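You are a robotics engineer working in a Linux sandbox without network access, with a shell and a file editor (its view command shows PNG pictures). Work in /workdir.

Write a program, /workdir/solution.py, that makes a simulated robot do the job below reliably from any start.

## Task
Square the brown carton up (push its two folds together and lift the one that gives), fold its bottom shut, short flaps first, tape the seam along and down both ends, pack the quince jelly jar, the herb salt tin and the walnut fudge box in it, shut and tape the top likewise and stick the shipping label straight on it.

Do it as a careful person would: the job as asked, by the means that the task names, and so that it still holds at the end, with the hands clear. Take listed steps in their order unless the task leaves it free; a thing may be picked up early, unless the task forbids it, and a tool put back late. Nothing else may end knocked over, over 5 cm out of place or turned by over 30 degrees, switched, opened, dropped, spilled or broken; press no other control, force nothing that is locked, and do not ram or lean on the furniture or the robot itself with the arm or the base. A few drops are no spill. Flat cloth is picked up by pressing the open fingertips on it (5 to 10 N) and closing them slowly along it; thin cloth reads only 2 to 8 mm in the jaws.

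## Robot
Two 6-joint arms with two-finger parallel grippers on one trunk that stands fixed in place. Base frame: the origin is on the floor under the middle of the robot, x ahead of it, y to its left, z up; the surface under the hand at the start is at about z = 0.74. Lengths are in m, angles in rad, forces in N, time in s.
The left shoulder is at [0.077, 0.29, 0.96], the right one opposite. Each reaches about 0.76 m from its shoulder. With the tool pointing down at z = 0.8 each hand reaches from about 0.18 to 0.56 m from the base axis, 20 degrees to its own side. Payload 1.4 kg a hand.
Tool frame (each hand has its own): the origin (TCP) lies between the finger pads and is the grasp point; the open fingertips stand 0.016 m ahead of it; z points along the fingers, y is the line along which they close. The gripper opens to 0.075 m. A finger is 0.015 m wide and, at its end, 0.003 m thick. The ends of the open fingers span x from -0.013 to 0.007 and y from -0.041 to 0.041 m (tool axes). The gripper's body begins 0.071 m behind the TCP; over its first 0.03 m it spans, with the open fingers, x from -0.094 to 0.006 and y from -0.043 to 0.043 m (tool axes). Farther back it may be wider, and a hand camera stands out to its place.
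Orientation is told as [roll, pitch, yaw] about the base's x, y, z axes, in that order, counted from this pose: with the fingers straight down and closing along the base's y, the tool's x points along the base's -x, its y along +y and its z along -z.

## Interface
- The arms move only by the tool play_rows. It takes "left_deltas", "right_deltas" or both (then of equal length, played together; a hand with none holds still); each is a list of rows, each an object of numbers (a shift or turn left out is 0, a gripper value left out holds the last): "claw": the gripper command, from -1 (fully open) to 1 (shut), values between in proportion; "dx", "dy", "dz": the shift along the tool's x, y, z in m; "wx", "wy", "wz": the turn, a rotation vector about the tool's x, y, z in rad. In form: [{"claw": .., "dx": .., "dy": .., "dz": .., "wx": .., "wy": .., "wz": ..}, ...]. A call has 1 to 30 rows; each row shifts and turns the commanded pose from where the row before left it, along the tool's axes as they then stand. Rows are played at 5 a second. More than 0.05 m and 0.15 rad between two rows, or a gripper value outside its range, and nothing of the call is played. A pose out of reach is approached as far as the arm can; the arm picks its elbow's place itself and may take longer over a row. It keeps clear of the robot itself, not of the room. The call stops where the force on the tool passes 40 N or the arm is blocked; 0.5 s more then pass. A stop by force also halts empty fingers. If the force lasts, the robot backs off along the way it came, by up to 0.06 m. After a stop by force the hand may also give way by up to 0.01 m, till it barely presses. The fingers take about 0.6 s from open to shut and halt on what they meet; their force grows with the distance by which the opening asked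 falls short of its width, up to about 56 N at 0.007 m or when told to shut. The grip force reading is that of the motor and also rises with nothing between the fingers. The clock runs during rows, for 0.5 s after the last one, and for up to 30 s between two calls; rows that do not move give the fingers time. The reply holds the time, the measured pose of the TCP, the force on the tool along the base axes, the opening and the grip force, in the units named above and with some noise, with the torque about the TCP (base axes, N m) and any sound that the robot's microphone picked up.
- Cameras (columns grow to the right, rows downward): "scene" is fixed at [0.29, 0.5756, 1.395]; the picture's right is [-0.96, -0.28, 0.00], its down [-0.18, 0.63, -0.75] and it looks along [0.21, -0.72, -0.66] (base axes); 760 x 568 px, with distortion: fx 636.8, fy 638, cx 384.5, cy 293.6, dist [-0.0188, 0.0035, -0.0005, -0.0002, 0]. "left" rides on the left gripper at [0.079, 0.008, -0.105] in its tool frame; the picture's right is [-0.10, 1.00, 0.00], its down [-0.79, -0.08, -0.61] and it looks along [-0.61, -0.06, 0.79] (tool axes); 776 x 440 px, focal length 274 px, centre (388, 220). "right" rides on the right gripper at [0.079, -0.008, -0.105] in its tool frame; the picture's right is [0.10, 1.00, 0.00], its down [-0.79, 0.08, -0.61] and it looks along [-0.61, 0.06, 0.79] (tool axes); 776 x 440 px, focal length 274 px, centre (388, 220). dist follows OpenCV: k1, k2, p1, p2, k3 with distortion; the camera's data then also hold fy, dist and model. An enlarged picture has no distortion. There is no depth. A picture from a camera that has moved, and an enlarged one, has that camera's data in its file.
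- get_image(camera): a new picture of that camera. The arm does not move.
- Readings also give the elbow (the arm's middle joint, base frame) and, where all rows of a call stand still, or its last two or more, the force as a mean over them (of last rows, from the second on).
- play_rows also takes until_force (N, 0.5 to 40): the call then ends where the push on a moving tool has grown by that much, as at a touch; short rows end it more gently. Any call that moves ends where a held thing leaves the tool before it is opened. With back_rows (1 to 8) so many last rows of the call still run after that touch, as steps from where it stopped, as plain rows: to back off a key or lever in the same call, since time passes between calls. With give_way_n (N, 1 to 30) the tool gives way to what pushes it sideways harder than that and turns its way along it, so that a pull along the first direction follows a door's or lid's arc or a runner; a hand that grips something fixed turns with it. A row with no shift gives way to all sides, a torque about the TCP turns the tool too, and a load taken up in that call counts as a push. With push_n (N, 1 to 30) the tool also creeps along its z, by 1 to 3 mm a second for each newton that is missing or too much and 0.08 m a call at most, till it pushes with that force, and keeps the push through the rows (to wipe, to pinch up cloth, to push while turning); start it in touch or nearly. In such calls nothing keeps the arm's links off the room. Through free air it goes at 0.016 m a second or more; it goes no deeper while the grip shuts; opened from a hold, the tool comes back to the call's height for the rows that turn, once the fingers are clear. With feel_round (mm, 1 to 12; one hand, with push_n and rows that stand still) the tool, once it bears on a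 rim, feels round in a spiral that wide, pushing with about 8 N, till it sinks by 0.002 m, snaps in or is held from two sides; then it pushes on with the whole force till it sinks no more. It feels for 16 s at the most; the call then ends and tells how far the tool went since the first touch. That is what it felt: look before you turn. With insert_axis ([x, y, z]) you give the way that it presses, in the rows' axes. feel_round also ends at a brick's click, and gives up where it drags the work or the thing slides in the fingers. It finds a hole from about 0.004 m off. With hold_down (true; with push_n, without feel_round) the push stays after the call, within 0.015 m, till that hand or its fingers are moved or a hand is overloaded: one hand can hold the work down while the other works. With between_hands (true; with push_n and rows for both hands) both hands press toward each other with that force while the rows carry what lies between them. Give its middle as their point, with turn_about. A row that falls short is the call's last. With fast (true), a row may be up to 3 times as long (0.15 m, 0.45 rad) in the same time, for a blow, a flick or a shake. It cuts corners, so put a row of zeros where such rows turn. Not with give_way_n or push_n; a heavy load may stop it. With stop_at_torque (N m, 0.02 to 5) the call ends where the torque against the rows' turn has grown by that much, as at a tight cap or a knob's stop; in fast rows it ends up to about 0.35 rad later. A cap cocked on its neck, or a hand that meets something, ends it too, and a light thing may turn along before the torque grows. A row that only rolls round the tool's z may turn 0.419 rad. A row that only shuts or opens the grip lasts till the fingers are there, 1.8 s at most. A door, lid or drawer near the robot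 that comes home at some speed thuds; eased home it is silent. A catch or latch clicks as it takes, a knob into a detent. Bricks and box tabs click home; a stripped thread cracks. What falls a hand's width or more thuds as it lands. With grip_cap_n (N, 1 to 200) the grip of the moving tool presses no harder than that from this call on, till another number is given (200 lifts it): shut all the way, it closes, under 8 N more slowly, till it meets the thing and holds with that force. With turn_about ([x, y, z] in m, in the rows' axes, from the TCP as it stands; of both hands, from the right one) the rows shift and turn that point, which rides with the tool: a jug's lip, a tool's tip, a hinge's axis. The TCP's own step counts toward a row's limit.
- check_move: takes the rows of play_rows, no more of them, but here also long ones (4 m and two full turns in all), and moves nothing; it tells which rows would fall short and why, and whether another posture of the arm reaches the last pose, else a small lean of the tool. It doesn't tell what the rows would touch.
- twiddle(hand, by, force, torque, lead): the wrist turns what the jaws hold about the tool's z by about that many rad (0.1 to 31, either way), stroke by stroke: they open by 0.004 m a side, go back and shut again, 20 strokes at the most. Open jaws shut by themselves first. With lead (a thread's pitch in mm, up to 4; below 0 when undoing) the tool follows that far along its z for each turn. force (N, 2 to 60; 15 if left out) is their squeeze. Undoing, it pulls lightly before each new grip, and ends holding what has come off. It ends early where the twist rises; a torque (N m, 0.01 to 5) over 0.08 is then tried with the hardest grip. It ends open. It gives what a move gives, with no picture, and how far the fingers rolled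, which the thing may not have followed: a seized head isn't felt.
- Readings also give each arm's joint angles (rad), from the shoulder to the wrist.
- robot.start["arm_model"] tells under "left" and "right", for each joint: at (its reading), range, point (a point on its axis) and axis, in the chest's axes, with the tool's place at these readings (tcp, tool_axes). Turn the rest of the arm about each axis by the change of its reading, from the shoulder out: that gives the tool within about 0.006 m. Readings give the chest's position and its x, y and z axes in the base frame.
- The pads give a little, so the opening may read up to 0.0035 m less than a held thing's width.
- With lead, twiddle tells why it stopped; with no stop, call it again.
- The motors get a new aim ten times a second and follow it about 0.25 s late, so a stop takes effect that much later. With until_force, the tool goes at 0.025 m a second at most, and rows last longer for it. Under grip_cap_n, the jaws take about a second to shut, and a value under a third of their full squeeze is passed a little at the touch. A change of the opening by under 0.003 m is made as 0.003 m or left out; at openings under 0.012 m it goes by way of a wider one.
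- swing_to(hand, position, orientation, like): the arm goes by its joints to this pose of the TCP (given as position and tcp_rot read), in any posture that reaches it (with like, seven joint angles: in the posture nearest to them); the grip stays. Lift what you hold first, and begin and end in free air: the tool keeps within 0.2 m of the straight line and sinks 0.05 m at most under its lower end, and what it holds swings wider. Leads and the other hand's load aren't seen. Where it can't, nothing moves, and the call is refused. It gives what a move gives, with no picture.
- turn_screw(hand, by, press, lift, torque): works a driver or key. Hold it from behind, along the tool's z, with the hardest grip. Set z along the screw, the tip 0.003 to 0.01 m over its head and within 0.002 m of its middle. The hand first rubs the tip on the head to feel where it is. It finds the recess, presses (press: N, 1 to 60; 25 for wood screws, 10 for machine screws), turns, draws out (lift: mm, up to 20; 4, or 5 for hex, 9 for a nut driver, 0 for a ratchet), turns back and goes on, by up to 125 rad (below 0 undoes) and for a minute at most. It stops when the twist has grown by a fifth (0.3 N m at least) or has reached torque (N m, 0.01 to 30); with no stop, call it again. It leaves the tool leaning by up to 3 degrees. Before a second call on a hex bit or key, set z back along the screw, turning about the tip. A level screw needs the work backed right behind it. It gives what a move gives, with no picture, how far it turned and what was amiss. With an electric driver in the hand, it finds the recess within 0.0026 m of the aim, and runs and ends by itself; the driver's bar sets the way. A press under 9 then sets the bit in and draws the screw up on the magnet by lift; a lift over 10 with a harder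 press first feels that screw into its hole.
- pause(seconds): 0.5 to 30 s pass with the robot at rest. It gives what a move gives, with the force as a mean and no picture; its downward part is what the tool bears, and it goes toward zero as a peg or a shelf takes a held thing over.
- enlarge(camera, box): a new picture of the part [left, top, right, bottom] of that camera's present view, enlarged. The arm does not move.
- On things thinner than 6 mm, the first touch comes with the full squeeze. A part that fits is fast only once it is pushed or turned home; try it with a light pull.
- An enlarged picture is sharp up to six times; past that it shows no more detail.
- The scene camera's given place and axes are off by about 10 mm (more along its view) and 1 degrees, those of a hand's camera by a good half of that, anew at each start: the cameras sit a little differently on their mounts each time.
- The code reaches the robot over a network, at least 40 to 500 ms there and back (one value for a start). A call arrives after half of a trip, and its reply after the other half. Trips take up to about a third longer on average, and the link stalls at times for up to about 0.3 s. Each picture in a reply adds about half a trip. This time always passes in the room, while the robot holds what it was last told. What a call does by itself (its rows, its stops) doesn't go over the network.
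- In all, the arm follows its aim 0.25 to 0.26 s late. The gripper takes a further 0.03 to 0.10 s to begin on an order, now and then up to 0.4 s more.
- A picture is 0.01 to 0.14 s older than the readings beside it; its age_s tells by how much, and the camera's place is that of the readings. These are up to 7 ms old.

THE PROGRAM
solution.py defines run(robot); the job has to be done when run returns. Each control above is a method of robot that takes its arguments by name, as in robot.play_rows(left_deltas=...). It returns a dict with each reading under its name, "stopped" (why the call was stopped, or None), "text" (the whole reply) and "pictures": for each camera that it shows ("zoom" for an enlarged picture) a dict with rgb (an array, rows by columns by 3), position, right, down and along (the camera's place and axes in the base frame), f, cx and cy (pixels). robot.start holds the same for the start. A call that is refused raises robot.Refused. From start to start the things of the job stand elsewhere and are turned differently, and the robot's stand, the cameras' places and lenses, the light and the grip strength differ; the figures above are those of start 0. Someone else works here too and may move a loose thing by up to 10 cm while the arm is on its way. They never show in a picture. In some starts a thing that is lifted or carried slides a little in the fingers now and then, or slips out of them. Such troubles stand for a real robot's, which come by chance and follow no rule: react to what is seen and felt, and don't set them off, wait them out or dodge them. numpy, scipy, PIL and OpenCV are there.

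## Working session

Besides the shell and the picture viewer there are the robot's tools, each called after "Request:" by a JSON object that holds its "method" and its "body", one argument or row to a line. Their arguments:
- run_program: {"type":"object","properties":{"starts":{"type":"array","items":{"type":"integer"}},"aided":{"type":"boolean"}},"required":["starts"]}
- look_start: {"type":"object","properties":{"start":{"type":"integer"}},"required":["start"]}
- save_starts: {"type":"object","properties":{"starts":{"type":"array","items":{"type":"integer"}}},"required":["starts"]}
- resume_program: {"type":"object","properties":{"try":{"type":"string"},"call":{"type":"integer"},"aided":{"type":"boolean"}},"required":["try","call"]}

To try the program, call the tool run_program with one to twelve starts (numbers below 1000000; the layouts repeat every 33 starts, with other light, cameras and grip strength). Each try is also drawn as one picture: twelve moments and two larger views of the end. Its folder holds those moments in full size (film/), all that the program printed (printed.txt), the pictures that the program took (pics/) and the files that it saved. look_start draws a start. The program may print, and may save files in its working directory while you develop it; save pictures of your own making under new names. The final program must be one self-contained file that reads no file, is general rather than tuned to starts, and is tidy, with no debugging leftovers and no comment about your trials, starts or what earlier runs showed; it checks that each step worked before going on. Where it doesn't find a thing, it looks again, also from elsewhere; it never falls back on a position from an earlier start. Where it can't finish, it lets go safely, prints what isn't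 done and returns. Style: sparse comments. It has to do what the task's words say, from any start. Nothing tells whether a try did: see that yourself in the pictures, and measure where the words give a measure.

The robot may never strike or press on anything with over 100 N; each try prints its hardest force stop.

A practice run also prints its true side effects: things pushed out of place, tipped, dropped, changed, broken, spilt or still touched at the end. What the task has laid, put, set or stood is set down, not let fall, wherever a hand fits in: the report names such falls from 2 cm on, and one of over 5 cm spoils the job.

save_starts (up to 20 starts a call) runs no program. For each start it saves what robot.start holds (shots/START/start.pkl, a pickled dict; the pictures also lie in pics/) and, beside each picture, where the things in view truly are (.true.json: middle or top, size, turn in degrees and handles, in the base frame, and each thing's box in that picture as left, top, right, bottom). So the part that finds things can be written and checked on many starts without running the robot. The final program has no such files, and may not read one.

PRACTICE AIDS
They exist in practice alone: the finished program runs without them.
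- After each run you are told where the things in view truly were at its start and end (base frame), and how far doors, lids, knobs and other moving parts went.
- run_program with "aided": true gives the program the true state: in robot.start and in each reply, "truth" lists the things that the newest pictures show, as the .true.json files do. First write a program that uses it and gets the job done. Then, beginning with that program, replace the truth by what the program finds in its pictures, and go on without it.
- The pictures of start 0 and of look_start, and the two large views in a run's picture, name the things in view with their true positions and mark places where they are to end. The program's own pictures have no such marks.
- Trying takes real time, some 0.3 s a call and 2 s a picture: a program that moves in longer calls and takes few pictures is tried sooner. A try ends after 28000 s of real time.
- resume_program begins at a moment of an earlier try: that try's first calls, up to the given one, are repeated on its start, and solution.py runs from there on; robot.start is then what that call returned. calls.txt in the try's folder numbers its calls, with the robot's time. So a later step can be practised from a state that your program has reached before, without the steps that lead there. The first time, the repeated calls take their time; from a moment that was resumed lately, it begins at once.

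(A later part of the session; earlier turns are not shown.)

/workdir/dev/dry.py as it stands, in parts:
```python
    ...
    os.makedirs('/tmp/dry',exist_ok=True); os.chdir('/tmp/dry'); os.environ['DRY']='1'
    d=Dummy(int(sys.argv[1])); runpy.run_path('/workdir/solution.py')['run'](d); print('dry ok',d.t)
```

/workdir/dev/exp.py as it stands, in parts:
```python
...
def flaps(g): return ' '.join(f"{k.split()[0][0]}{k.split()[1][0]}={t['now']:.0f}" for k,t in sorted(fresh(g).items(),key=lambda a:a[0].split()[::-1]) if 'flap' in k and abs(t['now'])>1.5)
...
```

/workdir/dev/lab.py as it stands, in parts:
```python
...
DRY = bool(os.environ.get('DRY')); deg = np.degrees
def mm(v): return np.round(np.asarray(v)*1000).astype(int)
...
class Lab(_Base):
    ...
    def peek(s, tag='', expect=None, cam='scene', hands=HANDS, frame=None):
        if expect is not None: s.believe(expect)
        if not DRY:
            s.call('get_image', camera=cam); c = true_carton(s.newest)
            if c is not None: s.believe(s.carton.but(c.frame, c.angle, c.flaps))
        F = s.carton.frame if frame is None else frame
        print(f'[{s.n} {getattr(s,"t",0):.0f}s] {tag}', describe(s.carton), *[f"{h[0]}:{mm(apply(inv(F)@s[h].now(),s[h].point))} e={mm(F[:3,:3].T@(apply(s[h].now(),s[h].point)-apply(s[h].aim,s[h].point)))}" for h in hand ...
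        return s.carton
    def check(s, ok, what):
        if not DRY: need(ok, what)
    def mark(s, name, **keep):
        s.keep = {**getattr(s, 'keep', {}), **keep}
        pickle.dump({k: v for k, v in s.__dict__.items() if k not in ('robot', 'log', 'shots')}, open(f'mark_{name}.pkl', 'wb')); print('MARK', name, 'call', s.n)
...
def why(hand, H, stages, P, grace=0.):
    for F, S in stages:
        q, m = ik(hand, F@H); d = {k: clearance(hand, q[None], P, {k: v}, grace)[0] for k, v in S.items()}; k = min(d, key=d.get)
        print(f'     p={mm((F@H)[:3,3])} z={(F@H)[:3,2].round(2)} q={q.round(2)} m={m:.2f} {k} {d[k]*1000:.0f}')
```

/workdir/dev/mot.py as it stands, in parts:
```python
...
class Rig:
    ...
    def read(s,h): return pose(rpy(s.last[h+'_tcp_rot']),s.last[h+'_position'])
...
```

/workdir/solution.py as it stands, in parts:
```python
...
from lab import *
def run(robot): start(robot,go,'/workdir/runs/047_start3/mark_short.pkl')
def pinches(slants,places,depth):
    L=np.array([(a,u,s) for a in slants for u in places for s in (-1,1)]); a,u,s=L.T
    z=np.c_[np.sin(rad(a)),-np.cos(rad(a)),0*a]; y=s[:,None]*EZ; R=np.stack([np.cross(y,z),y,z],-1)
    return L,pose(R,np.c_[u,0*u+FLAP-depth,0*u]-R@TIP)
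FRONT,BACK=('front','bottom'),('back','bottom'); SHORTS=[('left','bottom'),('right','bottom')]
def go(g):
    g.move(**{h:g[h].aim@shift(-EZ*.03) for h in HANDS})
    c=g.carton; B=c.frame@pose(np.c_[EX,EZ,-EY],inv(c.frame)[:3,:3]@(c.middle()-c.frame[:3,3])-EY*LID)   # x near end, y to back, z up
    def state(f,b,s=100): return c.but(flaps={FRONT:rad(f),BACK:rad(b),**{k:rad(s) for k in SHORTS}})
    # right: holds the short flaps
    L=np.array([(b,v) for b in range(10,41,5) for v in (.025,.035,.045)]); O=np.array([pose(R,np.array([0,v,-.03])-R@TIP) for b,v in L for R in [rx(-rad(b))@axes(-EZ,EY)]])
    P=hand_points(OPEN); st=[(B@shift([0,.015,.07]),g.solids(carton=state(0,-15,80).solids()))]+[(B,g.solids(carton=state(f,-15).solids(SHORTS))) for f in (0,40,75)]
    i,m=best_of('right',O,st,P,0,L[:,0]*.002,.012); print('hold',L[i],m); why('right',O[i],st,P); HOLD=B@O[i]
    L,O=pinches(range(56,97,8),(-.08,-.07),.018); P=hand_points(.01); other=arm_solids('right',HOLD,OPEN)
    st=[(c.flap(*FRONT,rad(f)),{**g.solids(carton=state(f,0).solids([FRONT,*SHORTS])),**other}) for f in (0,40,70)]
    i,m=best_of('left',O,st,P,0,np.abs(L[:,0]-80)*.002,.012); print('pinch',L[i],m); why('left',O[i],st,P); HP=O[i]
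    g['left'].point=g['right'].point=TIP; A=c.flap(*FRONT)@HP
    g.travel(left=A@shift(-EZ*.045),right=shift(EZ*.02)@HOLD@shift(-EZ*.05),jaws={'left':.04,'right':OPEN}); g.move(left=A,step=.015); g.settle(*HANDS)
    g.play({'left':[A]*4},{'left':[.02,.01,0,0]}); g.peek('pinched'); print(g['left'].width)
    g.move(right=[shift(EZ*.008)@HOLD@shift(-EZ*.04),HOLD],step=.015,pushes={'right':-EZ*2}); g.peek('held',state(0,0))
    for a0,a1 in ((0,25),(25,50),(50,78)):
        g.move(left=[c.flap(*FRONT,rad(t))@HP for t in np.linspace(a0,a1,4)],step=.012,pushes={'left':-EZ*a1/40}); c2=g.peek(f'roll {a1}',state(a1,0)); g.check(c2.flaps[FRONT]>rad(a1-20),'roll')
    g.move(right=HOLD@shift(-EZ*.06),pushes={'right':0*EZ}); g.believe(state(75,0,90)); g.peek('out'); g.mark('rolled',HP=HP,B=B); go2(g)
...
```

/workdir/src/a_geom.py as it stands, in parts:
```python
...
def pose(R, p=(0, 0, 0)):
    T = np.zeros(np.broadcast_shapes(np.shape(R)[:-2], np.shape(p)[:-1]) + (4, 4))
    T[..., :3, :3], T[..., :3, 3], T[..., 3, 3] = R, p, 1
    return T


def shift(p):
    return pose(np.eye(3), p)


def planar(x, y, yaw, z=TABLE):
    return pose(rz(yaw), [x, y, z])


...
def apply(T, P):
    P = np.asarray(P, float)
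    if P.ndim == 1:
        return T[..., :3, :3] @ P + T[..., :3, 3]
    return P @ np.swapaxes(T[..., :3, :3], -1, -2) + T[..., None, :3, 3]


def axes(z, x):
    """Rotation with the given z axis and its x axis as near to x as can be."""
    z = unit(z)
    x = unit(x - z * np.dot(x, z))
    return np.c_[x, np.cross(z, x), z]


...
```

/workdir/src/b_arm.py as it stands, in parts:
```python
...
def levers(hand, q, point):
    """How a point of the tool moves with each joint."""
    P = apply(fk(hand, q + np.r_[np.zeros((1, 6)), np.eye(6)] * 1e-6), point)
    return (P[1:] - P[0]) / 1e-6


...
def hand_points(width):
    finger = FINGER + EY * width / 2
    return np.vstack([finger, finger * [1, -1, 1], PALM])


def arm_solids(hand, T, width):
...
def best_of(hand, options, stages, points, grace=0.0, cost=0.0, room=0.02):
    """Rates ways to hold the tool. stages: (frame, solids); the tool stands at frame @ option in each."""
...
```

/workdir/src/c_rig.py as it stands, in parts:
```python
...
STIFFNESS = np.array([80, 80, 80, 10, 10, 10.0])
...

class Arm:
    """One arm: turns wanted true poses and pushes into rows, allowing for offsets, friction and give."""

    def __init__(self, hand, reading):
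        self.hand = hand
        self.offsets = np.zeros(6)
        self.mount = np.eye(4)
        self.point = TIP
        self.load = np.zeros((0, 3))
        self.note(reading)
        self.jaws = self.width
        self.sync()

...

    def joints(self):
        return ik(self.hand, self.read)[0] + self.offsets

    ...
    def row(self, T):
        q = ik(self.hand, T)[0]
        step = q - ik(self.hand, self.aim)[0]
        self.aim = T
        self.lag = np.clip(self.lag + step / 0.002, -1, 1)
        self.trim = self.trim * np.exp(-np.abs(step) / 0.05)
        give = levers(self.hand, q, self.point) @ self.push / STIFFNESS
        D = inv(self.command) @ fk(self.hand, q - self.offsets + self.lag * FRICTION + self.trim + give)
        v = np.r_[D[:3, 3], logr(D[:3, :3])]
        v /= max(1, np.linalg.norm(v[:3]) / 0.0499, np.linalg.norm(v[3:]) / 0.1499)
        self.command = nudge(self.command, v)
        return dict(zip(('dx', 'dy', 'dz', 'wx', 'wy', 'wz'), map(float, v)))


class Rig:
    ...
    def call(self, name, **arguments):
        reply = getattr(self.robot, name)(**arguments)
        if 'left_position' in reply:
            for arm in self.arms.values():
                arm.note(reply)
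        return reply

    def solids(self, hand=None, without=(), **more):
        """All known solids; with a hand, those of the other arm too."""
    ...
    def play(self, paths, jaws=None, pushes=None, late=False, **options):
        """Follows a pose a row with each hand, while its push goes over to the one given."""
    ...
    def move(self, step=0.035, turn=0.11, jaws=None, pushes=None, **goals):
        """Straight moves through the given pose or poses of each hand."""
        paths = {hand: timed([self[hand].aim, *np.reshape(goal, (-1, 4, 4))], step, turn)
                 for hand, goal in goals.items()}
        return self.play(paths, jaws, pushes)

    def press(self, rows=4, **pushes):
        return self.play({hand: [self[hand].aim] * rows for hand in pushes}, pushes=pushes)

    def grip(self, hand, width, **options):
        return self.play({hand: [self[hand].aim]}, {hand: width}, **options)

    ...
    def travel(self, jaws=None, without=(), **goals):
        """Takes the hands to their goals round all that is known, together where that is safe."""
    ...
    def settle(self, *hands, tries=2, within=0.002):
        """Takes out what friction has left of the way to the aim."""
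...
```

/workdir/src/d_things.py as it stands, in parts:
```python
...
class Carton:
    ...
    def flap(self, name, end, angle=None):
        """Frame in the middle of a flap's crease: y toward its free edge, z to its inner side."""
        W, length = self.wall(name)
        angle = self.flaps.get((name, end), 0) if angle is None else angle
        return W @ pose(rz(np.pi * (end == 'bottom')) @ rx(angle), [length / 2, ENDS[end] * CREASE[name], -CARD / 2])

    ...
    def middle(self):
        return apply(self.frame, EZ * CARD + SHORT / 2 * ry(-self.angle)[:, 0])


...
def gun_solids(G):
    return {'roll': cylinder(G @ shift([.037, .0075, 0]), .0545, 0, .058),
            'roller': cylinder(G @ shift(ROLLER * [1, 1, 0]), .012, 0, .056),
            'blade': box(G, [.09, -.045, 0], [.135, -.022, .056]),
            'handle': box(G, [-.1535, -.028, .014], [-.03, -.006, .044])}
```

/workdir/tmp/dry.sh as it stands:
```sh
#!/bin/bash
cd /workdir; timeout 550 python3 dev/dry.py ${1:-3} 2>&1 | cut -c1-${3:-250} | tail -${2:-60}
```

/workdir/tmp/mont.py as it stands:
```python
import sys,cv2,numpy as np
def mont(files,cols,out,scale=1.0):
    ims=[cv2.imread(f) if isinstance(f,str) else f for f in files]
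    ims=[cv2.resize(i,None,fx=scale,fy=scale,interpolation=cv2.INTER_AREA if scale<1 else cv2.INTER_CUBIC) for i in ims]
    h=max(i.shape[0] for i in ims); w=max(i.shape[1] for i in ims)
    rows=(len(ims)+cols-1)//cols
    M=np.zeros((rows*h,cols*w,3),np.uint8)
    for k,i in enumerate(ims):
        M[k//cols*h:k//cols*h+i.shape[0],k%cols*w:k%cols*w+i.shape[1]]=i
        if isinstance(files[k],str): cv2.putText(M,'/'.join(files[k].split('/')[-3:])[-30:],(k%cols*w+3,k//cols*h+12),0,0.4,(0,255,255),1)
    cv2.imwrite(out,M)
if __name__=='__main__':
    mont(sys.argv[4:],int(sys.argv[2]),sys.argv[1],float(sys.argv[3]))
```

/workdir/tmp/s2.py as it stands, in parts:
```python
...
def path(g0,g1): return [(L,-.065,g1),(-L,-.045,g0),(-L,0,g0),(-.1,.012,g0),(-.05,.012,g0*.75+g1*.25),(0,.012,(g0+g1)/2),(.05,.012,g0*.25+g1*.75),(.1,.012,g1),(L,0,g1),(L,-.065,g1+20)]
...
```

```bash
cd /workdir; python - <<'E'
s=open('src/c_rig.py').read()
s=s.replace("""        self.load = np.zeros((0, 3))
        self.note""","""        self.carry()
        self.note""").replace("""    def joints(self):""","""    def carry(self, points=(), weight=0.0, centre=TIP):
        self.load, self.weight, self.centre = np.reshape(points, (-1, 3)), weight, centre

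    def joints(self):""").replace("""        give = levers(self.hand, q, self.point) @ self.push / STIFFNESS
""","""        torque = levers(self.hand, q, self.point) @ self.push + levers(self.hand, q, self.centre)[:, 2] * self.weight
        give = torque / STIFFNESS
""").replace("""class Arm:
    \"\"\"One arm: turns wanted true poses and pushes into rows, allowing for offsets, friction and give.\"\"\"
""","""class Arm:
    \"\"\"One arm: turns wanted true poses and pushes into rows, allowing for offsets, friction and give.\"\"\"
    weight, centre = 0.0, TIP
""")
open('src/c_rig.py','w').write(s)
s=open('dev/old_051.py').read()
i=s.index('def go(g)')
open('solution.py','w').write(s[:i].replace('047_start3/mark_short','051_start3/mark_rolled')+"""def lid(c): return c.frame@pose(np.c_[EX,EZ,-EY],inv(c.frame)[:3,:3]@(c.middle()-c.frame[:3,3])-EY*LID)
def gun_at(s,z,gam):
    c,n=np.cos(rad(gam)),np.sin(rad(gam)); R=np.array([[-c,-n,0],[0,0,1],[-n,c,0]]); return pose(R,np.array([s,0,z])-R@ROLLER)
E=.1205; PATH=[(-E-.02,-.045,76),(-E,-.045,76),(-E,0,76),(-.1085,.012,76),(-.05,.012,66),(0,.012,54),(.05,.012,42),(.1085,.012,30),(E,0,30),(E,-.06,30),(E,-.06,55)]
def go(g):
    c=g.carton; B=lid(c); HP=g.keep['HP']
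    def state(f,b): return c.but(flaps={FRONT:rad(f),BACK:rad(b)})
    L=np.array([(t,x) for t in range(0,46,5) for x in (-.06,-.075,-.09)]); O=np.array([pose(R,np.array([x,-.017,.008])-R@TIP) for t,x in L for R in [axes([np.sin(rad(t)),0,-np.cos(rad(t))],EX)]]); G1=g.keep['G1']
    st=[(u@B@gun_at(*p),g.solids(without=['gun'],carton=state(90,90).but(u@c.frame).solids())) for p in PATH for u in (np.eye(4),shift(-EZ*.072))]+[(G1,g.solids(without=['gun']))]
    i,m=best_of('right',O,st,hand_points(.022)[10:],.012,np.abs(L[:,1]+.06)*3,.012); print('gun',L[i],m); HG=O[i]
    if DRY: why('right',HG,st[:-1:2]+st[-1:],hand_points(.022))
    g.travel(right=shift(EZ*.07)@G1@HG,jaws={'right':.055})
    g.play({'left':[g['left'].aim]*3},{'left':.02},{'left':0*EZ}); g.move(left=[c.flap(*FRONT,rad(62))@HP,c.flap(*FRONT,rad(55))@HP@shift(-EZ*.05)],step=.02); c=g.peek('let go',state(45,0))
    L,O=pinches(range(-96,-55,8),(.08,.07),.018); P=hand_points(.01)
    st=[(c.flap(*BACK,rad(b)),g.solids('left',carton=state(50,b).solids([BACK,*SHORTS]))) for b in (0,40,70)]
    i,m=best_of('left',O,st,P,0,np.abs(L[:,0]+80)*.002,.012); print('pinch',L[i],m); why('left',O[i],st,P); HP=O[i]; A=c.flap(*BACK)@HP
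    g.travel(left=A@shift(-EZ*.045),jaws={'left':.04}); g.move(left=A,step=.015); g.settle('left'); g.play({'left':[A]*4},{'left':[.02,.01,0,0]}); g.press(left=-EZ*2.5)
    for a0,a1 in ((0,25),(25,50),(50,78)):
        g.move(left=[c.flap(*BACK,rad(t))@HP for t in np.linspace(a0,a1,4)],step=.012); c2=g.peek(f'roll {a1}',state(45,a1),hands=['left']); g.check(c2.flaps[BACK]>rad(a1-20),'roll')
    g.call('pause',seconds=4)
    g.play({'left':[g['left'].aim]*3},{'left':.02},{'left':0*EZ}); g.move(left=[c.flap(*BACK,rad(62))@HP,c.flap(*BACK,rad(55))@HP@shift(-EZ*.05)],step=.02); c=g.peek('let go',state(45,45)); g.mark('rolled',HG=HG); go2(g)
def go2(g):
    c=g.carton; B=lid(c); HG=g.keep['HG']; shut=c.but(flaps={FRONT:rad(90),BACK:rad(90)})
    L=np.array([(t,s) for t in range(30,76,5) for s in (.04,.06,.08)]); O=np.array([pose(R,np.array([s,0,0])-R@[.005,0,.016]) for t,s in L for R in [axes([-np.sin(rad(t)),0,-np.cos(rad(t))],EX)]])
    P=hand_points(.03); st=[(B@shift(EZ*.07),g.solids())]+[(B,{**g.solids(carton=shut.solids([FRONT,BACK,*SHORTS])),**gun_solids(B@gun_at(*p)),**arm_solids('right',B@gun_at(*p)@HG,.022)}) for p in PATH[:5]]
    i,m=best_of('left',O,st,P,0,L[:,0]*.004+L[:,1]*2,.02); print('hold',L[i],m); why('left',O[i],st,P); H=O[i]; g['left'].point=np.array([.005,0,.016])
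    r=.058; aa=rad(np.r_[np.linspace(40,90,14),90,90]); ws=np.minimum(OPEN,2*(.0742-r*np.sin(aa)+.00175*np.cos(aa))); path=[B@shift(EZ*(r*np.cos(a)))@H for a in aa]
    g.travel(left=B@shift(EZ*.08)@H,jaws={'left':OPEN}); g.move(left=B@shift(EZ*.05)@H); g.settle('left'); g.peek('over',frame=B,hands=['left'])
    g.play({'left':path[:4]},{'left':ws[:4]},{'left':-EZ*5}); g.peek('down',frame=B,hands=['left'])
    g.play({'left':path[4:9]},{'left':ws[4:9]},{'left':-EZ*8}); g.peek('down',frame=B,hands=['left'])
    g.play({'left':path[9:]},{'left':ws[9:]},{'left':-EZ*10}); c=g.peek('down',shut,frame=B,hands=['left'])
    if min(c.flaps[FRONT],c.flaps[BACK])<rad(87): g.press(left=-EZ*13); g.peek('more',frame=B,hands=['left'])
    g.mark('held')
""")
E
bash tmp/dry.sh 3 100 200 | grep -v '^\[' | head -60
```

```text
gun [20.   -0.06] 1.0
     p=[ 539 -273 1088] z=[ 0.76  0.56 -0.33] q=[-0.13  0.08  1.76  0.18  0.86 -0.57] m=0.82 table 30
     p=[ 526 -258 1088] z=[ 0.76  0.56 -0.33] q=[-0.1   0.03  1.82  0.16  0.89 -0.55] m=0.86 table 30
     p=[ 526 -258 1133] z=[ 0.76  0.56 -0.33] q=[-0.1   0.03  1.63  0.34  0.89 -0.55] m=0.86 table 30
     p=[ 518 -249 1145] z=[ 0.76  0.56 -0.33] q=[-0.07  0.01  1.61  0.38  0.91 -0.53] m=0.88 table 30
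     p=[ 455 -178 1138] z=[ 0.8   0.52 -0.31] q=[ 0.22 -0.27  1.93  0.25  1.24 -0.56] m=1.13 table 30
     p=[ 395 -109 1123] z=[ 0.84  0.47 -0.28] q=[ 0.64 -0.41  2.14  0.12  1.69 -0.62] m=0.92 table 30
     p=[ 337  -43 1098] z=[ 0.87  0.43 -0.23] q=[ 1.06 -0.35  2.26 -0.05  2.15 -0.71] m=0.80 table 30
     p=[ 278   24 1067] z=[ 0.9   0.4  -0.17] q=[ 1.38 -0.11  2.26 -0.29  2.52 -0.83] m=0.59 table 30
     p=[ 270   33 1055] z=[ 0.9   0.4  -0.17] q=[ 1.42 -0.06  2.26 -0.32  2.55 -0.81] m=0.56 table 30
     p=[270  34 995] z=[ 0.9   0.4  -0.17] q=[ 1.42  0.08  2.4  -0.6   2.55 -0.81] m=0.56 table 30
     p=[ 318  -21 1052] z=[ 0.84  0.47 -0.28] q=[ 1.11 -0.31  2.34 -0.12  2.14 -0.45] m=0.72 table 30
     p=[ 297 -721  762] z=[ 0.3   0.16 -0.94] q=[-1.26  1.14  1.06  1.01  1.23  1.4 ] m=0.43 table 6
  CLOSE 101 {'l:right': 0, 'l:(right, bottom)': 0}
  CLOSE 102 {'l:(front, bottom)': 0, 'l:right': 1, 'l:(right, bottom)': 0}
pinch [-80.     0.08   1.  ] 0.9117902923013618
     p=[ 332 -160  981] z=[ 0.65 -0.74 -0.17] q=[ 1.11  0.32  2.1  -0.67  1.83  0.05] m=0.87 table 30
     p=[ 362 -134  966] z=[ 0.57 -0.81 -0.13] q=[ 0.89  0.37  2.21 -0.87  1.49  0.69] m=0.66 carton ('front', 'bottom') 27
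     p=[ 376 -122  940] z=[ 0.53 -0.85 -0.06] q=[ 0.78  0.57  2.25 -1.18  1.34  1.21] m=0.35 carton right 11
  CLOSE 107 {'l:(back, bottom)': 0}
  CLOSE 108 {'l:(back, bottom)': 0}
  CLOSE 109 {'l:(back, bottom)': 0}
  CLOSE 110 {'l:(back, bottom)': 0}
  CLOSE 111 {'l:(back, bottom)': 0}
  CLOSE 113 {'l:right': 0, 'l:(right, bottom)': 0}
  CLOSE 114 {'l:right': 0, 'l:(right, bottom)': 0, 'l:(back, bottom)': 0}
MARK rolled call 114
hold [50.    0.04] 0.8927643432737874
     p=[ 421 -149 1005] z=[ 0.51 -0.58 -0.64] q=[0.9  0.6  1.15 0.52 1.61 0.03] m=0.53 carton ('back', 'bottom') 18
     p=[ 421 -149  935] z=[ 0.51 -0.58 -0.64] q=[0.9  0.62 1.4  0.25 1.61 0.03] m=0.84 table 30
     p=[ 421 -149  935] z=[ 0.51 -0.58 -0.64] q=[0.9  0.62 1.4  0.25 1.61 0.03] m=0.84 table 30
     p=[ 421 -149  935] z=[ 0.51 -0.58 -0.64] q=[0.9  0.62 1.4  0.25 1.61 0.03] m=0.84 table 30
     p=[ 421 -149  935] z=[ 0.51 -0.58 -0.64] q=[0.9  0.62 1.4  0.25 1.61 0.03] m=0.84 table 30
     p=[ 421 -149  935] z=[ 0.51 -0.58 -0.64] q=[0.9  0.62 1.4  0.25 1.61 0.03] m=0.84 right arm 5 29
  CLOSE 119 {'l:(front, bottom)': 0, 'l:(back, bottom)': 0}
  CLOSE 120 {'l:(front, bottom)': 0, 'l:(back, bottom)': 0}
  CLOSE 121 {'l:(front, bottom)': 0, 'l:(back, bottom)': 0}
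MARK held call 121
dry ok 46.30000000000001
```

Request:
{"method": "resume_program", "body": {
  "try": "051_start3",
  "call": 99,
  "aided": true
}}

```text
start 3: the program ran to its end; ended at 216 s after 29 calls; force stops 0; side effects: parcel back bottom is still touched; parcel front bottom is still touched; picture: runs/052_start3/film.png
truly, at the start (base frame, m): brown carton middle [0.445, -0.167, 0.742], turned -90.0 degrees; quince jelly jar middle [0.446, 0.01, 0.777], turned -90.0 degrees; brown carton inside top [0.398, -0.167, 0.816], turned -90.0 degrees; herb salt tin middle [0.446, 0.11, 0.77], turned -90.0 degrees; walnut fudge box middle [0.317, 0.093, 0.758], turned 64.0 degrees; shipping label middle [0.559, 0.05, 0.815], turned -90.0 degrees; brown carton left bottom flap middle [0.359, -0.135, 0.748], turned to 0.0 degrees (shut 90.0, open 0.0); brown carton front bottom flap middle [0.355, -0.167, 0.742], turned to 0.0 degrees (shut 90.0, open 0.0); brown carton left wall middle [0.445, -0.135, 0.748], turned to 2.0 degrees (shut 90.0, open 0.0); brown carton back bottom flap middle [0.355, -0.312, 0.751], turned to 0.0 degrees (shut 90.0, open 0.0); brown carton right bottom flap middle [0.359, -0.345, 0.744], turned to -0.0 degrees (shut 90.0, open 0.0); brown carton back wall middle [0.445, -0.312, 0.751], turned to 178.0 degrees (shut 90.0, open 0.0); brown carton left top flap middle [0.532, -0.135, 0.748], turned to 0.0 degrees (shut 90.0, open 0.0); brown carton front top flap middle [0.536, -0.167, 0.742], turned to 0.0 degrees (shut 90.0, open 0.0); brown carton right wall middle [0.445, -0.345, 0.744], turned to 2.0 degrees (shut 90.0, open 0.0); label stand middle [0.589, 0.05, 0.777], turned -90.0 degrees
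truly, at the end (base frame, m): brown carton middle [0.499, -0.136, 0.866], turned 129.0 degrees; brown carton inside top [0.44, -0.182, 0.914], turned 129.0 degrees; herb salt tin middle [0.446, 0.11, 0.77], turned -90.0 degrees; walnut fudge box middle [0.317, 0.093, 0.758], turned 64.0 degrees; shipping label middle [0.559, 0.05, 0.815], turned -90.0 degrees; brown carton right bottom flap middle [0.394, -0.126, 0.916], turned to 90.0 degrees (shut 90.0, open 0.0); brown carton back bottom flap middle [0.408, -0.201, 0.919], turned to 90.3 degrees (shut 90.0, open 0.0); brown carton front bottom flap middle [0.47, -0.159, 0.92], turned to 90.1 degrees (shut 90.0, open 0.0); brown carton back wall middle [0.379, -0.224, 0.866], turned to 92.2 degrees (shut 90.0, open 0.0); red tape gun middle [0.348, -0.669, 0.769], turned 27.0 degrees; brown carton left bottom flap middle [0.483, -0.234, 0.916], turned to 90.0 degrees (shut 90.0, open 0.0); brown carton left wall middle [0.505, -0.264, 0.866], turned to 87.8 degrees (shut 90.0, open 0.0); brown carton back top flap middle [0.379, -0.224, 0.776], turned to 0.5 degrees (shut 90.0, open 0.0); brown carton left top flap middle [0.506, -0.265, 0.78], turned to -1.3 degrees (shut 90.0, open 0.0); label stand middle [0.589, 0.05, 0.777], turned -90.0 degrees; carton leaflet middle [0.805, -0.24, 0.873], turned -90.0 degrees
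truly, parts that move: brown carton left bottom flap turns from 90 (shut) to 0 (open) degrees: 0 at the start, 0 to 114.8 on the way, 90 at the end; brown carton front bottom flap turns from 90 (shut) to 0 (open) degrees: 0 at the start, -4.4 to 90.1 on the way, 90.1 at the end; brown carton left wall turns from 90 (shut) to 0 (open) degrees: 2 at the start, 2 to 89.6 on the way, 87.8 at the end; brown carton back bottom flap turns from 90 (shut) to 0 (open) degrees: 0 at the start, -6.7 to 90.3 on the way, 90.3 at the end; brown carton right bottom flap turns from 90 (shut) to 0 (open) degrees: -0 at the start, -0 to 112.1 on the way, 90 at the end; brown carton back wall turns from 90 (shut) to 0 (open) degrees: 178 at the start, 90.4 to 178 on the way, 92.2 at the end; brown carton left top flap turns from 90 (shut) to 0 (open) degrees: 0 at the start, -1.4 to 0 on the way, -1.3 at the end; brown carton front top flap turns from 90 (shut) to 0 (open) degrees: 0 at the start, 0 to 0 on the way, 0 at the end
gun [20.   -0.06] 1.0
[103 177s] let go mid=[ 447 -186  866] x=[-0.69  0.73 -0.  ] y=[ 0.  0. -1.] wall=87.3 bb=-6 fb=45 lb=89 rb=84 ft=2 l:[124 -90  45] e=[0 0 0] r:[-285   48  545] e=[-1  0  0]
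pinch [-80.     0.08   1.  ] 0.9117902923013664
     p=[ 325 -165  981] z=[ 0.68 -0.71 -0.17] q=[ 1.15  0.33  2.09 -0.66  1.9   0.06] m=0.88 table 30
     p=[ 354 -138  966] z=[ 0.6  -0.79 -0.13] q=[ 0.93  0.36  2.23 -0.88  1.57  0.71] m=0.66 carton ('front', 'bottom') 27
     p=[ 367 -126  940] z=[ 0.56 -0.83 -0.06] q=[ 0.82  0.55  2.28 -1.2   1.41  1.22] m=0.33 carton right 11
[110 189s] roll 25 mid=[ 446 -187  867] x=[-0.67  0.74 -0.01] y=[ 0.01 -0.01 -1.  ] wall=88.9 bb=22 fb=40 lb=87 rb=85 ft=2 l:[  83 -101  128] e=[0 2 1]
[112 191s] roll 50 mid=[ 446 -187  868] x=[-0.68  0.73 -0.02] y=[ 0.01 -0.01 -1.  ] wall=89.6 bb=47 fb=40 lb=86 rb=87 ft=2 l:[ 81 -87 109] e=[0 1 1]
[114 194s] roll 78 mid=[ 448 -186  867] x=[-0.69  0.73 -0.01] y=[ 0.   -0.01 -1.  ] wall=88.2 bb=76 fb=40 lb=88 rb=89 ft=2 l:[ 85 -63  97] e=[-1  1  0]
[118 203s] let go mid=[ 440 -180  866] x=[-0.62  0.79  0.  ] y=[-0.  0. -1.] wall=87.8 bb=43 fb=40 lb=88 rb=88 ft=2 l:[124 -87 109] e=[0 2 1] r:[-337   47  517] e=[-2 -1  1]
MARK rolled call 118
hold [50.    0.04] 0.8214566500920614
     p=[ 410 -142 1005] z=[ 0.47 -0.6  -0.64] q=[ 0.9   0.54  1.24  0.49  1.57 -0.  ] m=0.63 carton ('front', 'bottom') 16
     p=[ 410 -142  935] z=[ 0.47 -0.6  -0.64] q=[ 0.9   0.57  1.48  0.22  1.57 -0.  ] m=0.95 table 30
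     p=[ 410 -142  935] z=[ 0.47 -0.6  -0.64] q=[ 0.9   0.57  1.48  0.22  1.57 -0.  ] m=0.95 table 30
     p=[ 410 -142  935] z=[ 0.47 -0.6  -0.64] q=[ 0.9   0.57  1.48  0.22  1.57 -0.  ] m=0.95 table 30
     p=[ 410 -142  935] z=[ 0.47 -0.6  -0.64] q=[ 0.9   0.57  1.48  0.22  1.57 -0.  ] m=0.95 table 30
     p=[ 410 -142  935] z=[ 0.47 -0.6  -0.64] q=[ 0.9   0.57  1.48  0.22  1.57 -0.  ] m=0.95 table 30
[122 209s] over mid=[ 440 -180  866] x=[-0.62  0.79  0.  ] y=[-0.  0. -1.] wall=87.8 bb=43 fb=40 lb=88 rb=88 ft=2 l:[39  0 51] e=[-1  0  1]
[124 211s] down mid=[ 439 -180  866] x=[-0.62  0.78  0.  ] y=[-0.  0. -1.] wall=87.8 bb=57 fb=56 lb=89 rb=89 ft=2 l:[42  1 29] e=[ 2  1 -7]
[126 213s] down mid=[ 439 -180  866] x=[-0.62  0.78  0.  ] y=[-0.  0. -1.] wall=87.8 bb=76 fb=76 lb=89 rb=89 ft=2 l:[44  1 11] e=[ 4  1 -8]
[128 216s] down mid=[ 439 -180  866] x=[-0.62  0.78  0.  ] y=[-0.  0. -1.] wall=87.8 bb=90 fb=90 lb=90 rb=90 ft=2 l:[39  2 -4] e=[-1  2 -4]
MARK held call 128
```

```bash
cd /workdir; cp solution.py dev/old_052.py; python - <<'E'
s=open('dev/old_052.py').read()
i=s.index('def go(g)')
open('solution.py','w').write(s[:i].replace('051_start3/mark_rolled','052_start3/mark_held')+"""SEEN=set()
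def report(g,tag,B,HG):
    g.peek(tag,frame=B,hands=HANDS)
    for t in g.newest:
        if t['name']=='red tape gun': print('    gun err',mm(B[:3,:3].T@(np.array(t['centre'])-apply(g['right'].now()@inv(HG),[0,0,.029]))),'felt',g['right'].felt)
        elif t['name'] not in SEEN and ('tape' in t['name'] or 'strip' in t['name']): print('   ',t)
def go(g):
    c=g.carton; B=lid(c); HG=g.keep['HG']; G1=planar(.348,-.669,rad(27)); R=g['right']
    g.move(right=G1@HG,step=.02); g.settle('right'); g.grip('right',0); print(R.width); del g.things['gun']
    HG=inv(G1)@R.now(); R.carry(apply(inv(HG),GUN),4.5,apply(inv(HG),[.02,0,.029])); R.point=apply(inv(HG),ROLLER)
    g.move(right=shift(EZ*.1)@G1@HG,step=.02)
    def at(*p): return B@gun_at(*p)@HG
    g.travel(right=at(-E-.03,-.045,76)); g.settle('right'); report(g,'before',B,HG); g.mark('ready',HG=HG,B=B); go2(g)
def go2(g):
    B,HG=g.keep['B'],g.keep['HG']; X=B[:3,0]; f=3
    def at(*p): return B@gun_at(*p)@HG
    g.move(right=at(-E,-.045,76),step=.008,pushes={'right':X*f}); report(g,'touch',B,HG)
    g.move(right=at(-E,0,76),step=.008); report(g,'up',B,HG)
    g.move(right=[at(-.1085-.012*np.cos(a),.012*np.sin(a),76) for a in (.5,1,1.57)]+[at(-.095,.012,74)],step=.005,pushes={'right':-EZ*f}); report(g,'corner',B,HG)
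    g.move(right=at(-.05,.012,66),step=.01); report(g,'top',B,HG); g.call('enlarge',camera='scene',box=[380,130,580,280]); g.mark('half')
    L=g['left']; g.press(left=0*EZ); g.move(left=shift(EZ*.02)@L.aim@shift(-EZ*.03)); report(g,'left off',B,HG)
""")
E
bash tmp/dry.sh 3 100 200 | head -60
```

```text
  CLOSE 132 {'r:gun handle': 0}
0.0
[136 16s] before mid=[ 439 -180  866] x=[-0.62  0.78  0.  ] y=[-0.  0. -1.] wall=87.8 bb=90 fb=90 lb=90 rb=90 ft=2 l:[101  -1 -91] e=[ 62   0 -91] r:[-145   -4  -44] e=[ 6 -4  1]
    gun err [-166  378 -256] felt [0. 0. 0.]
MARK ready call 136
  CLOSE 137 {'r:left': 0}
[137 18s] touch mid=[ 439 -180  866] x=[-0.62  0.78  0.  ] y=[-0.  0. -1.] wall=87.8 bb=90 fb=90 lb=90 rb=90 ft=2 l:[101  -1 -91] e=[ 62   0 -91] r:[-83 -10 -30] e=[ 38 -10  15]
    gun err [-219  380 -269] felt [0. 0. 0.]
  CLOSE 138 {'r:left': 0, 'r:(left, bottom)': 0}
[138 20s] up mid=[ 439 -180  866] x=[-0.62  0.78  0.  ] y=[-0.  0. -1.] wall=87.8 bb=90 fb=90 lb=90 rb=90 ft=2 l:[101  -1 -91] e=[ 62   0 -91] r:[-92 -21  18] e=[ 28 -21  18]
    gun err [-212  389 -318] felt [0. 0. 0.]
  CLOSE 139 {'r:(front, bottom)': 0, 'r:(back, bottom)': 0, 'r:left': 3, 'r:(left, bottom)': 3}
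[139 23s] corner mid=[ 439 -180  866] x=[-0.62  0.78  0.  ] y=[-0.  0. -1.] wall=87.8 bb=90 fb=90 lb=90 rb=90 ft=2 l:[101  -1 -91] e=[ 62   0 -91] r:[-105  -10   30] e=[-10 -10  18]
    gun err [-219  378 -331] felt [0. 0. 0.]
  CLOSE 140 {'r:(front, bottom)': 0, 'r:(back, bottom)': 0}
[140 26s] top mid=[ 439 -180  866] x=[-0.62  0.78  0.  ] y=[-0.  0. -1.] wall=87.8 bb=90 fb=90 lb=90 rb=90 ft=2 l:[101  -1 -91] e=[ 62   0 -91] r:[-59 -11  30] e=[ -9 -11  18]
    gun err [-285  377 -331] felt [0. 0. 0.]
MARK half call 141
  CLOSE 142 {'l:(front, bottom)': 0, 'l:(right, bottom)': 2, 'l:(back, bottom)': 0}
[143 29s] left off mid=[ 439 -180  866] x=[-0.62  0.78  0.  ] y=[-0.  0. -1.] wall=87.8 bb=90 fb=90 lb=90 rb=90 ft=2 l:[69 -1 41] e=[6 0 1] r:[-59 -11  30] e=[ -9 -11  18]
    gun err [-285  377 -331] felt [0. 0. 0.]
dry ok 29.000000000000004
```

Request:
{"method": "resume_program", "body": {
  "try": "052_start3",
  "call": 128,
  "aided": true
}}

```text
start 3: the program ran to its end; ended at 244 s after 17 calls; force stops 0; side effects: parcel back bottom is still touched; parcel gun is still touched; picture: runs/053_start3/film.png
truly, at the start (base frame, m): brown carton middle [0.445, -0.167, 0.742], turned -90.0 degrees; quince jelly jar middle [0.446, 0.01, 0.777], turned -90.0 degrees; brown carton inside top [0.398, -0.167, 0.816], turned -90.0 degrees; herb salt tin middle [0.446, 0.11, 0.77], turned -90.0 degrees; walnut fudge box middle [0.317, 0.093, 0.758], turned 64.0 degrees; shipping label middle [0.559, 0.05, 0.815], turned -90.0 degrees; brown carton left bottom flap middle [0.359, -0.135, 0.748], turned to 0.0 degrees (shut 90.0, open 0.0); brown carton front bottom flap middle [0.355, -0.167, 0.742], turned to 0.0 degrees (shut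 90.0, open 0.0); brown carton left wall middle [0.445, -0.135, 0.748], turned to 2.0 degrees (shut 90.0, open 0.0); brown carton back bottom flap middle [0.355, -0.312, 0.751], turned to 0.0 degrees (shut 90.0, open 0.0); brown carton right bottom flap middle [0.359, -0.345, 0.744], turned to -0.0 degrees (shut 90.0, open 0.0); brown carton back wall middle [0.445, -0.312, 0.751], turned to 178.0 degrees (shut 90.0, open 0.0); brown carton left top flap middle [0.532, -0.135, 0.748], turned to 0.0 degrees (shut 90.0, open 0.0); brown carton front top flap middle [0.536, -0.167, 0.742], turned to 0.0 degrees (shut 90.0, open 0.0); brown carton right wall middle [0.445, -0.345, 0.744], turned to 2.0 degrees (shut 90.0, open 0.0); label stand middle [0.589, 0.05, 0.777], turned -90.0 degrees
truly, at the end (base frame, m): brown carton middle [0.498, -0.136, 0.866], turned 129.0 degrees; brown carton inside top [0.44, -0.182, 0.914], turned 129.0 degrees; herb salt tin middle [0.446, 0.11, 0.77], turned -90.0 degrees; walnut fudge box middle [0.317, 0.093, 0.758], turned 64.0 degrees; shipping label middle [0.559, 0.05, 0.815], turned -90.0 degrees; brown carton right bottom flap middle [0.394, -0.126, 0.916], turned to 89.4 degrees (shut 90.0, open 0.0); brown carton back bottom flap middle [0.402, -0.205, 0.941], turned to 55.2 degrees (shut 90.0, open 0.0); brown carton front bottom flap middle [0.469, -0.159, 0.922], turned to 87.0 degrees (shut 90.0, open 0.0); red tape gun middle [0.464, -0.207, 1.087], turned -32.0 degrees; brown carton right wall middle [0.372, -0.096, 0.866], turned to 87.8 degrees (shut 90.0, open 0.0); brown carton back wall middle [0.379, -0.224, 0.866], turned to 92.2 degrees (shut 90.0, open 0.0); brown carton left bottom flap middle [0.483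, -0.234, 0.916], turned to 89.6 degrees (shut 90.0, open 0.0); brown carton right top flap middle [0.372, -0.097, 0.78], turned to 0.6 degrees (shut 90.0, open 0.0); brown carton left wall middle [0.505, -0.263, 0.866], turned to 87.8 degrees (shut 90.0, open 0.0); brown carton back top flap middle [0.379, -0.224, 0.776], turned to 0.6 degrees (shut 90.0, open 0.0); brown carton left top flap middle [0.506, -0.264, 0.78], turned to -1.3 degrees (shut 90.0, open 0.0)
truly, parts that move: brown carton left bottom flap turns from 90 (shut) to 0 (open) degrees: 0 at the start, 0 to 97.7 on the way, 89.6 at the end; brown carton front bottom flap turns from 90 (shut) to 0 (open) degrees: 0 at the start, 0 to 90.3 on the way, 87 at the end; brown carton left wall turns from 90 (shut) to 0 (open) degrees: 2 at the start, 2 to 89.6 on the way, 87.8 at the end; brown carton back bottom flap turns from 90 (shut) to 0 (open) degrees: 0 at the start, -6.7 to 90.3 on the way, 55.2 at the end; brown carton right bottom flap turns from 90 (shut) to 0 (open) degrees: -0 at the start, -0 to 98.4 on the way, 89.4 at the end; brown carton back wall turns from 90 (shut) to 0 (open) degrees: 178 at the start, 90.4 to 178 on the way, 92.2 at the end; brown carton left top flap turns from 90 (shut) to 0 (open) degrees: 0 at the start, -1.3 to 0 on the way, -1.3 at the end; brown carton front top flap turns from 90 (shut) to 0 (open) degrees: 0 at the start, 0 to 0 on the way, 0 at the end
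0.0218
[133 228s] before mid=[ 439 -180  866] x=[-0.62  0.78  0.  ] y=[-0.  0. -1.] wall=87.8 bb=90 fb=90 lb=90 rb=90 ft=2 l:[38  1 -4] e=[-2  2 -4] r:[-150    1  -46] e=[ 1  1 -1]
    gun err [ 4  0 -1] felt [ 6.  -2.1 -1.7]
MARK ready call 133
[135 231s] touch mid=[ 439 -180  866] x=[-0.62  0.78  0.  ] y=[ 0.  0. -1.] wall=87.8 bb=90 fb=90 lb=90 rb=90 ft=2 l:[38  1 -5] e=[-2  2 -5] r:[-123    1  -47] e=[-3  1 -2]
    gun err [ 1 -1 -1] felt [ 6.  -5.5 -2. ]
[137 234s] up mid=[ 439 -180  866] x=[-0.62  0.78  0.  ] y=[ 0.  0. -1.] wall=87.8 bb=90 fb=90 lb=90 rb=90 ft=2 l:[37  1 -5] e=[-2  2 -5] r:[-121    0   -2] e=[-1  0 -2]
    gun err [ 3 -1  0] felt [-3.4 -2.4 -6.6]
[139 237s] corner mid=[ 439 -180  866] x=[-0.62  0.78  0.  ] y=[ 0.  0. -1.] wall=87.8 bb=90 fb=90 lb=90 rb=90 ft=2 l:[37  1 -5] e=[-2  2 -5] r:[-88  -1  13] e=[ 7 -1  1]
    gun err [ 5 -2 -1] felt [ 4.5 -0.7  1.2]
[141 240s] top mid=[ 439 -180  866] x=[-0.62  0.78  0.  ] y=[ 0.  0. -1.] wall=87.8 bb=90 fb=90 lb=90 rb=90 ft=2 l:[37  1 -5] e=[-2  2 -5] r:[-53   1  13] e=[-3  1  1]
    gun err [ 5 -2 -1] felt [4.6 0.1 1.4]
MARK half call 142
[145 244s] left off mid=[ 439 -180  866] x=[-0.62  0.78  0.  ] y=[ 0.  0. -1.] wall=87.8 bb=55 fb=87 lb=90 rb=89 ft=2 l:[56  0 41] e=[-6  1  2] r:[-55  -4  17] e=[-5 -4  5]
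    gun err [ 5 -2 -1] felt [4.  0.9 1.8]
```

```bash
cd /workdir; ls runs/053_start3/pics/*.png; python tmp/mont.py tmp/a.png 2 0.9 $(ls runs/053_start3/pics/*.png | sed -n '1p;3p;6p;7p')
```

```text
runs/053_start3/pics/163_scene.png
runs/053_start3/pics/169_scene.png
runs/053_start3/pics/171_scene.png
runs/053_start3/pics/173_scene.png
runs/053_start3/pics/175_scene.png
runs/053_start3/pics/177_scene.png
runs/053_start3/pics/178_zoom.png
runs/053_start3/pics/181_scene.png
```

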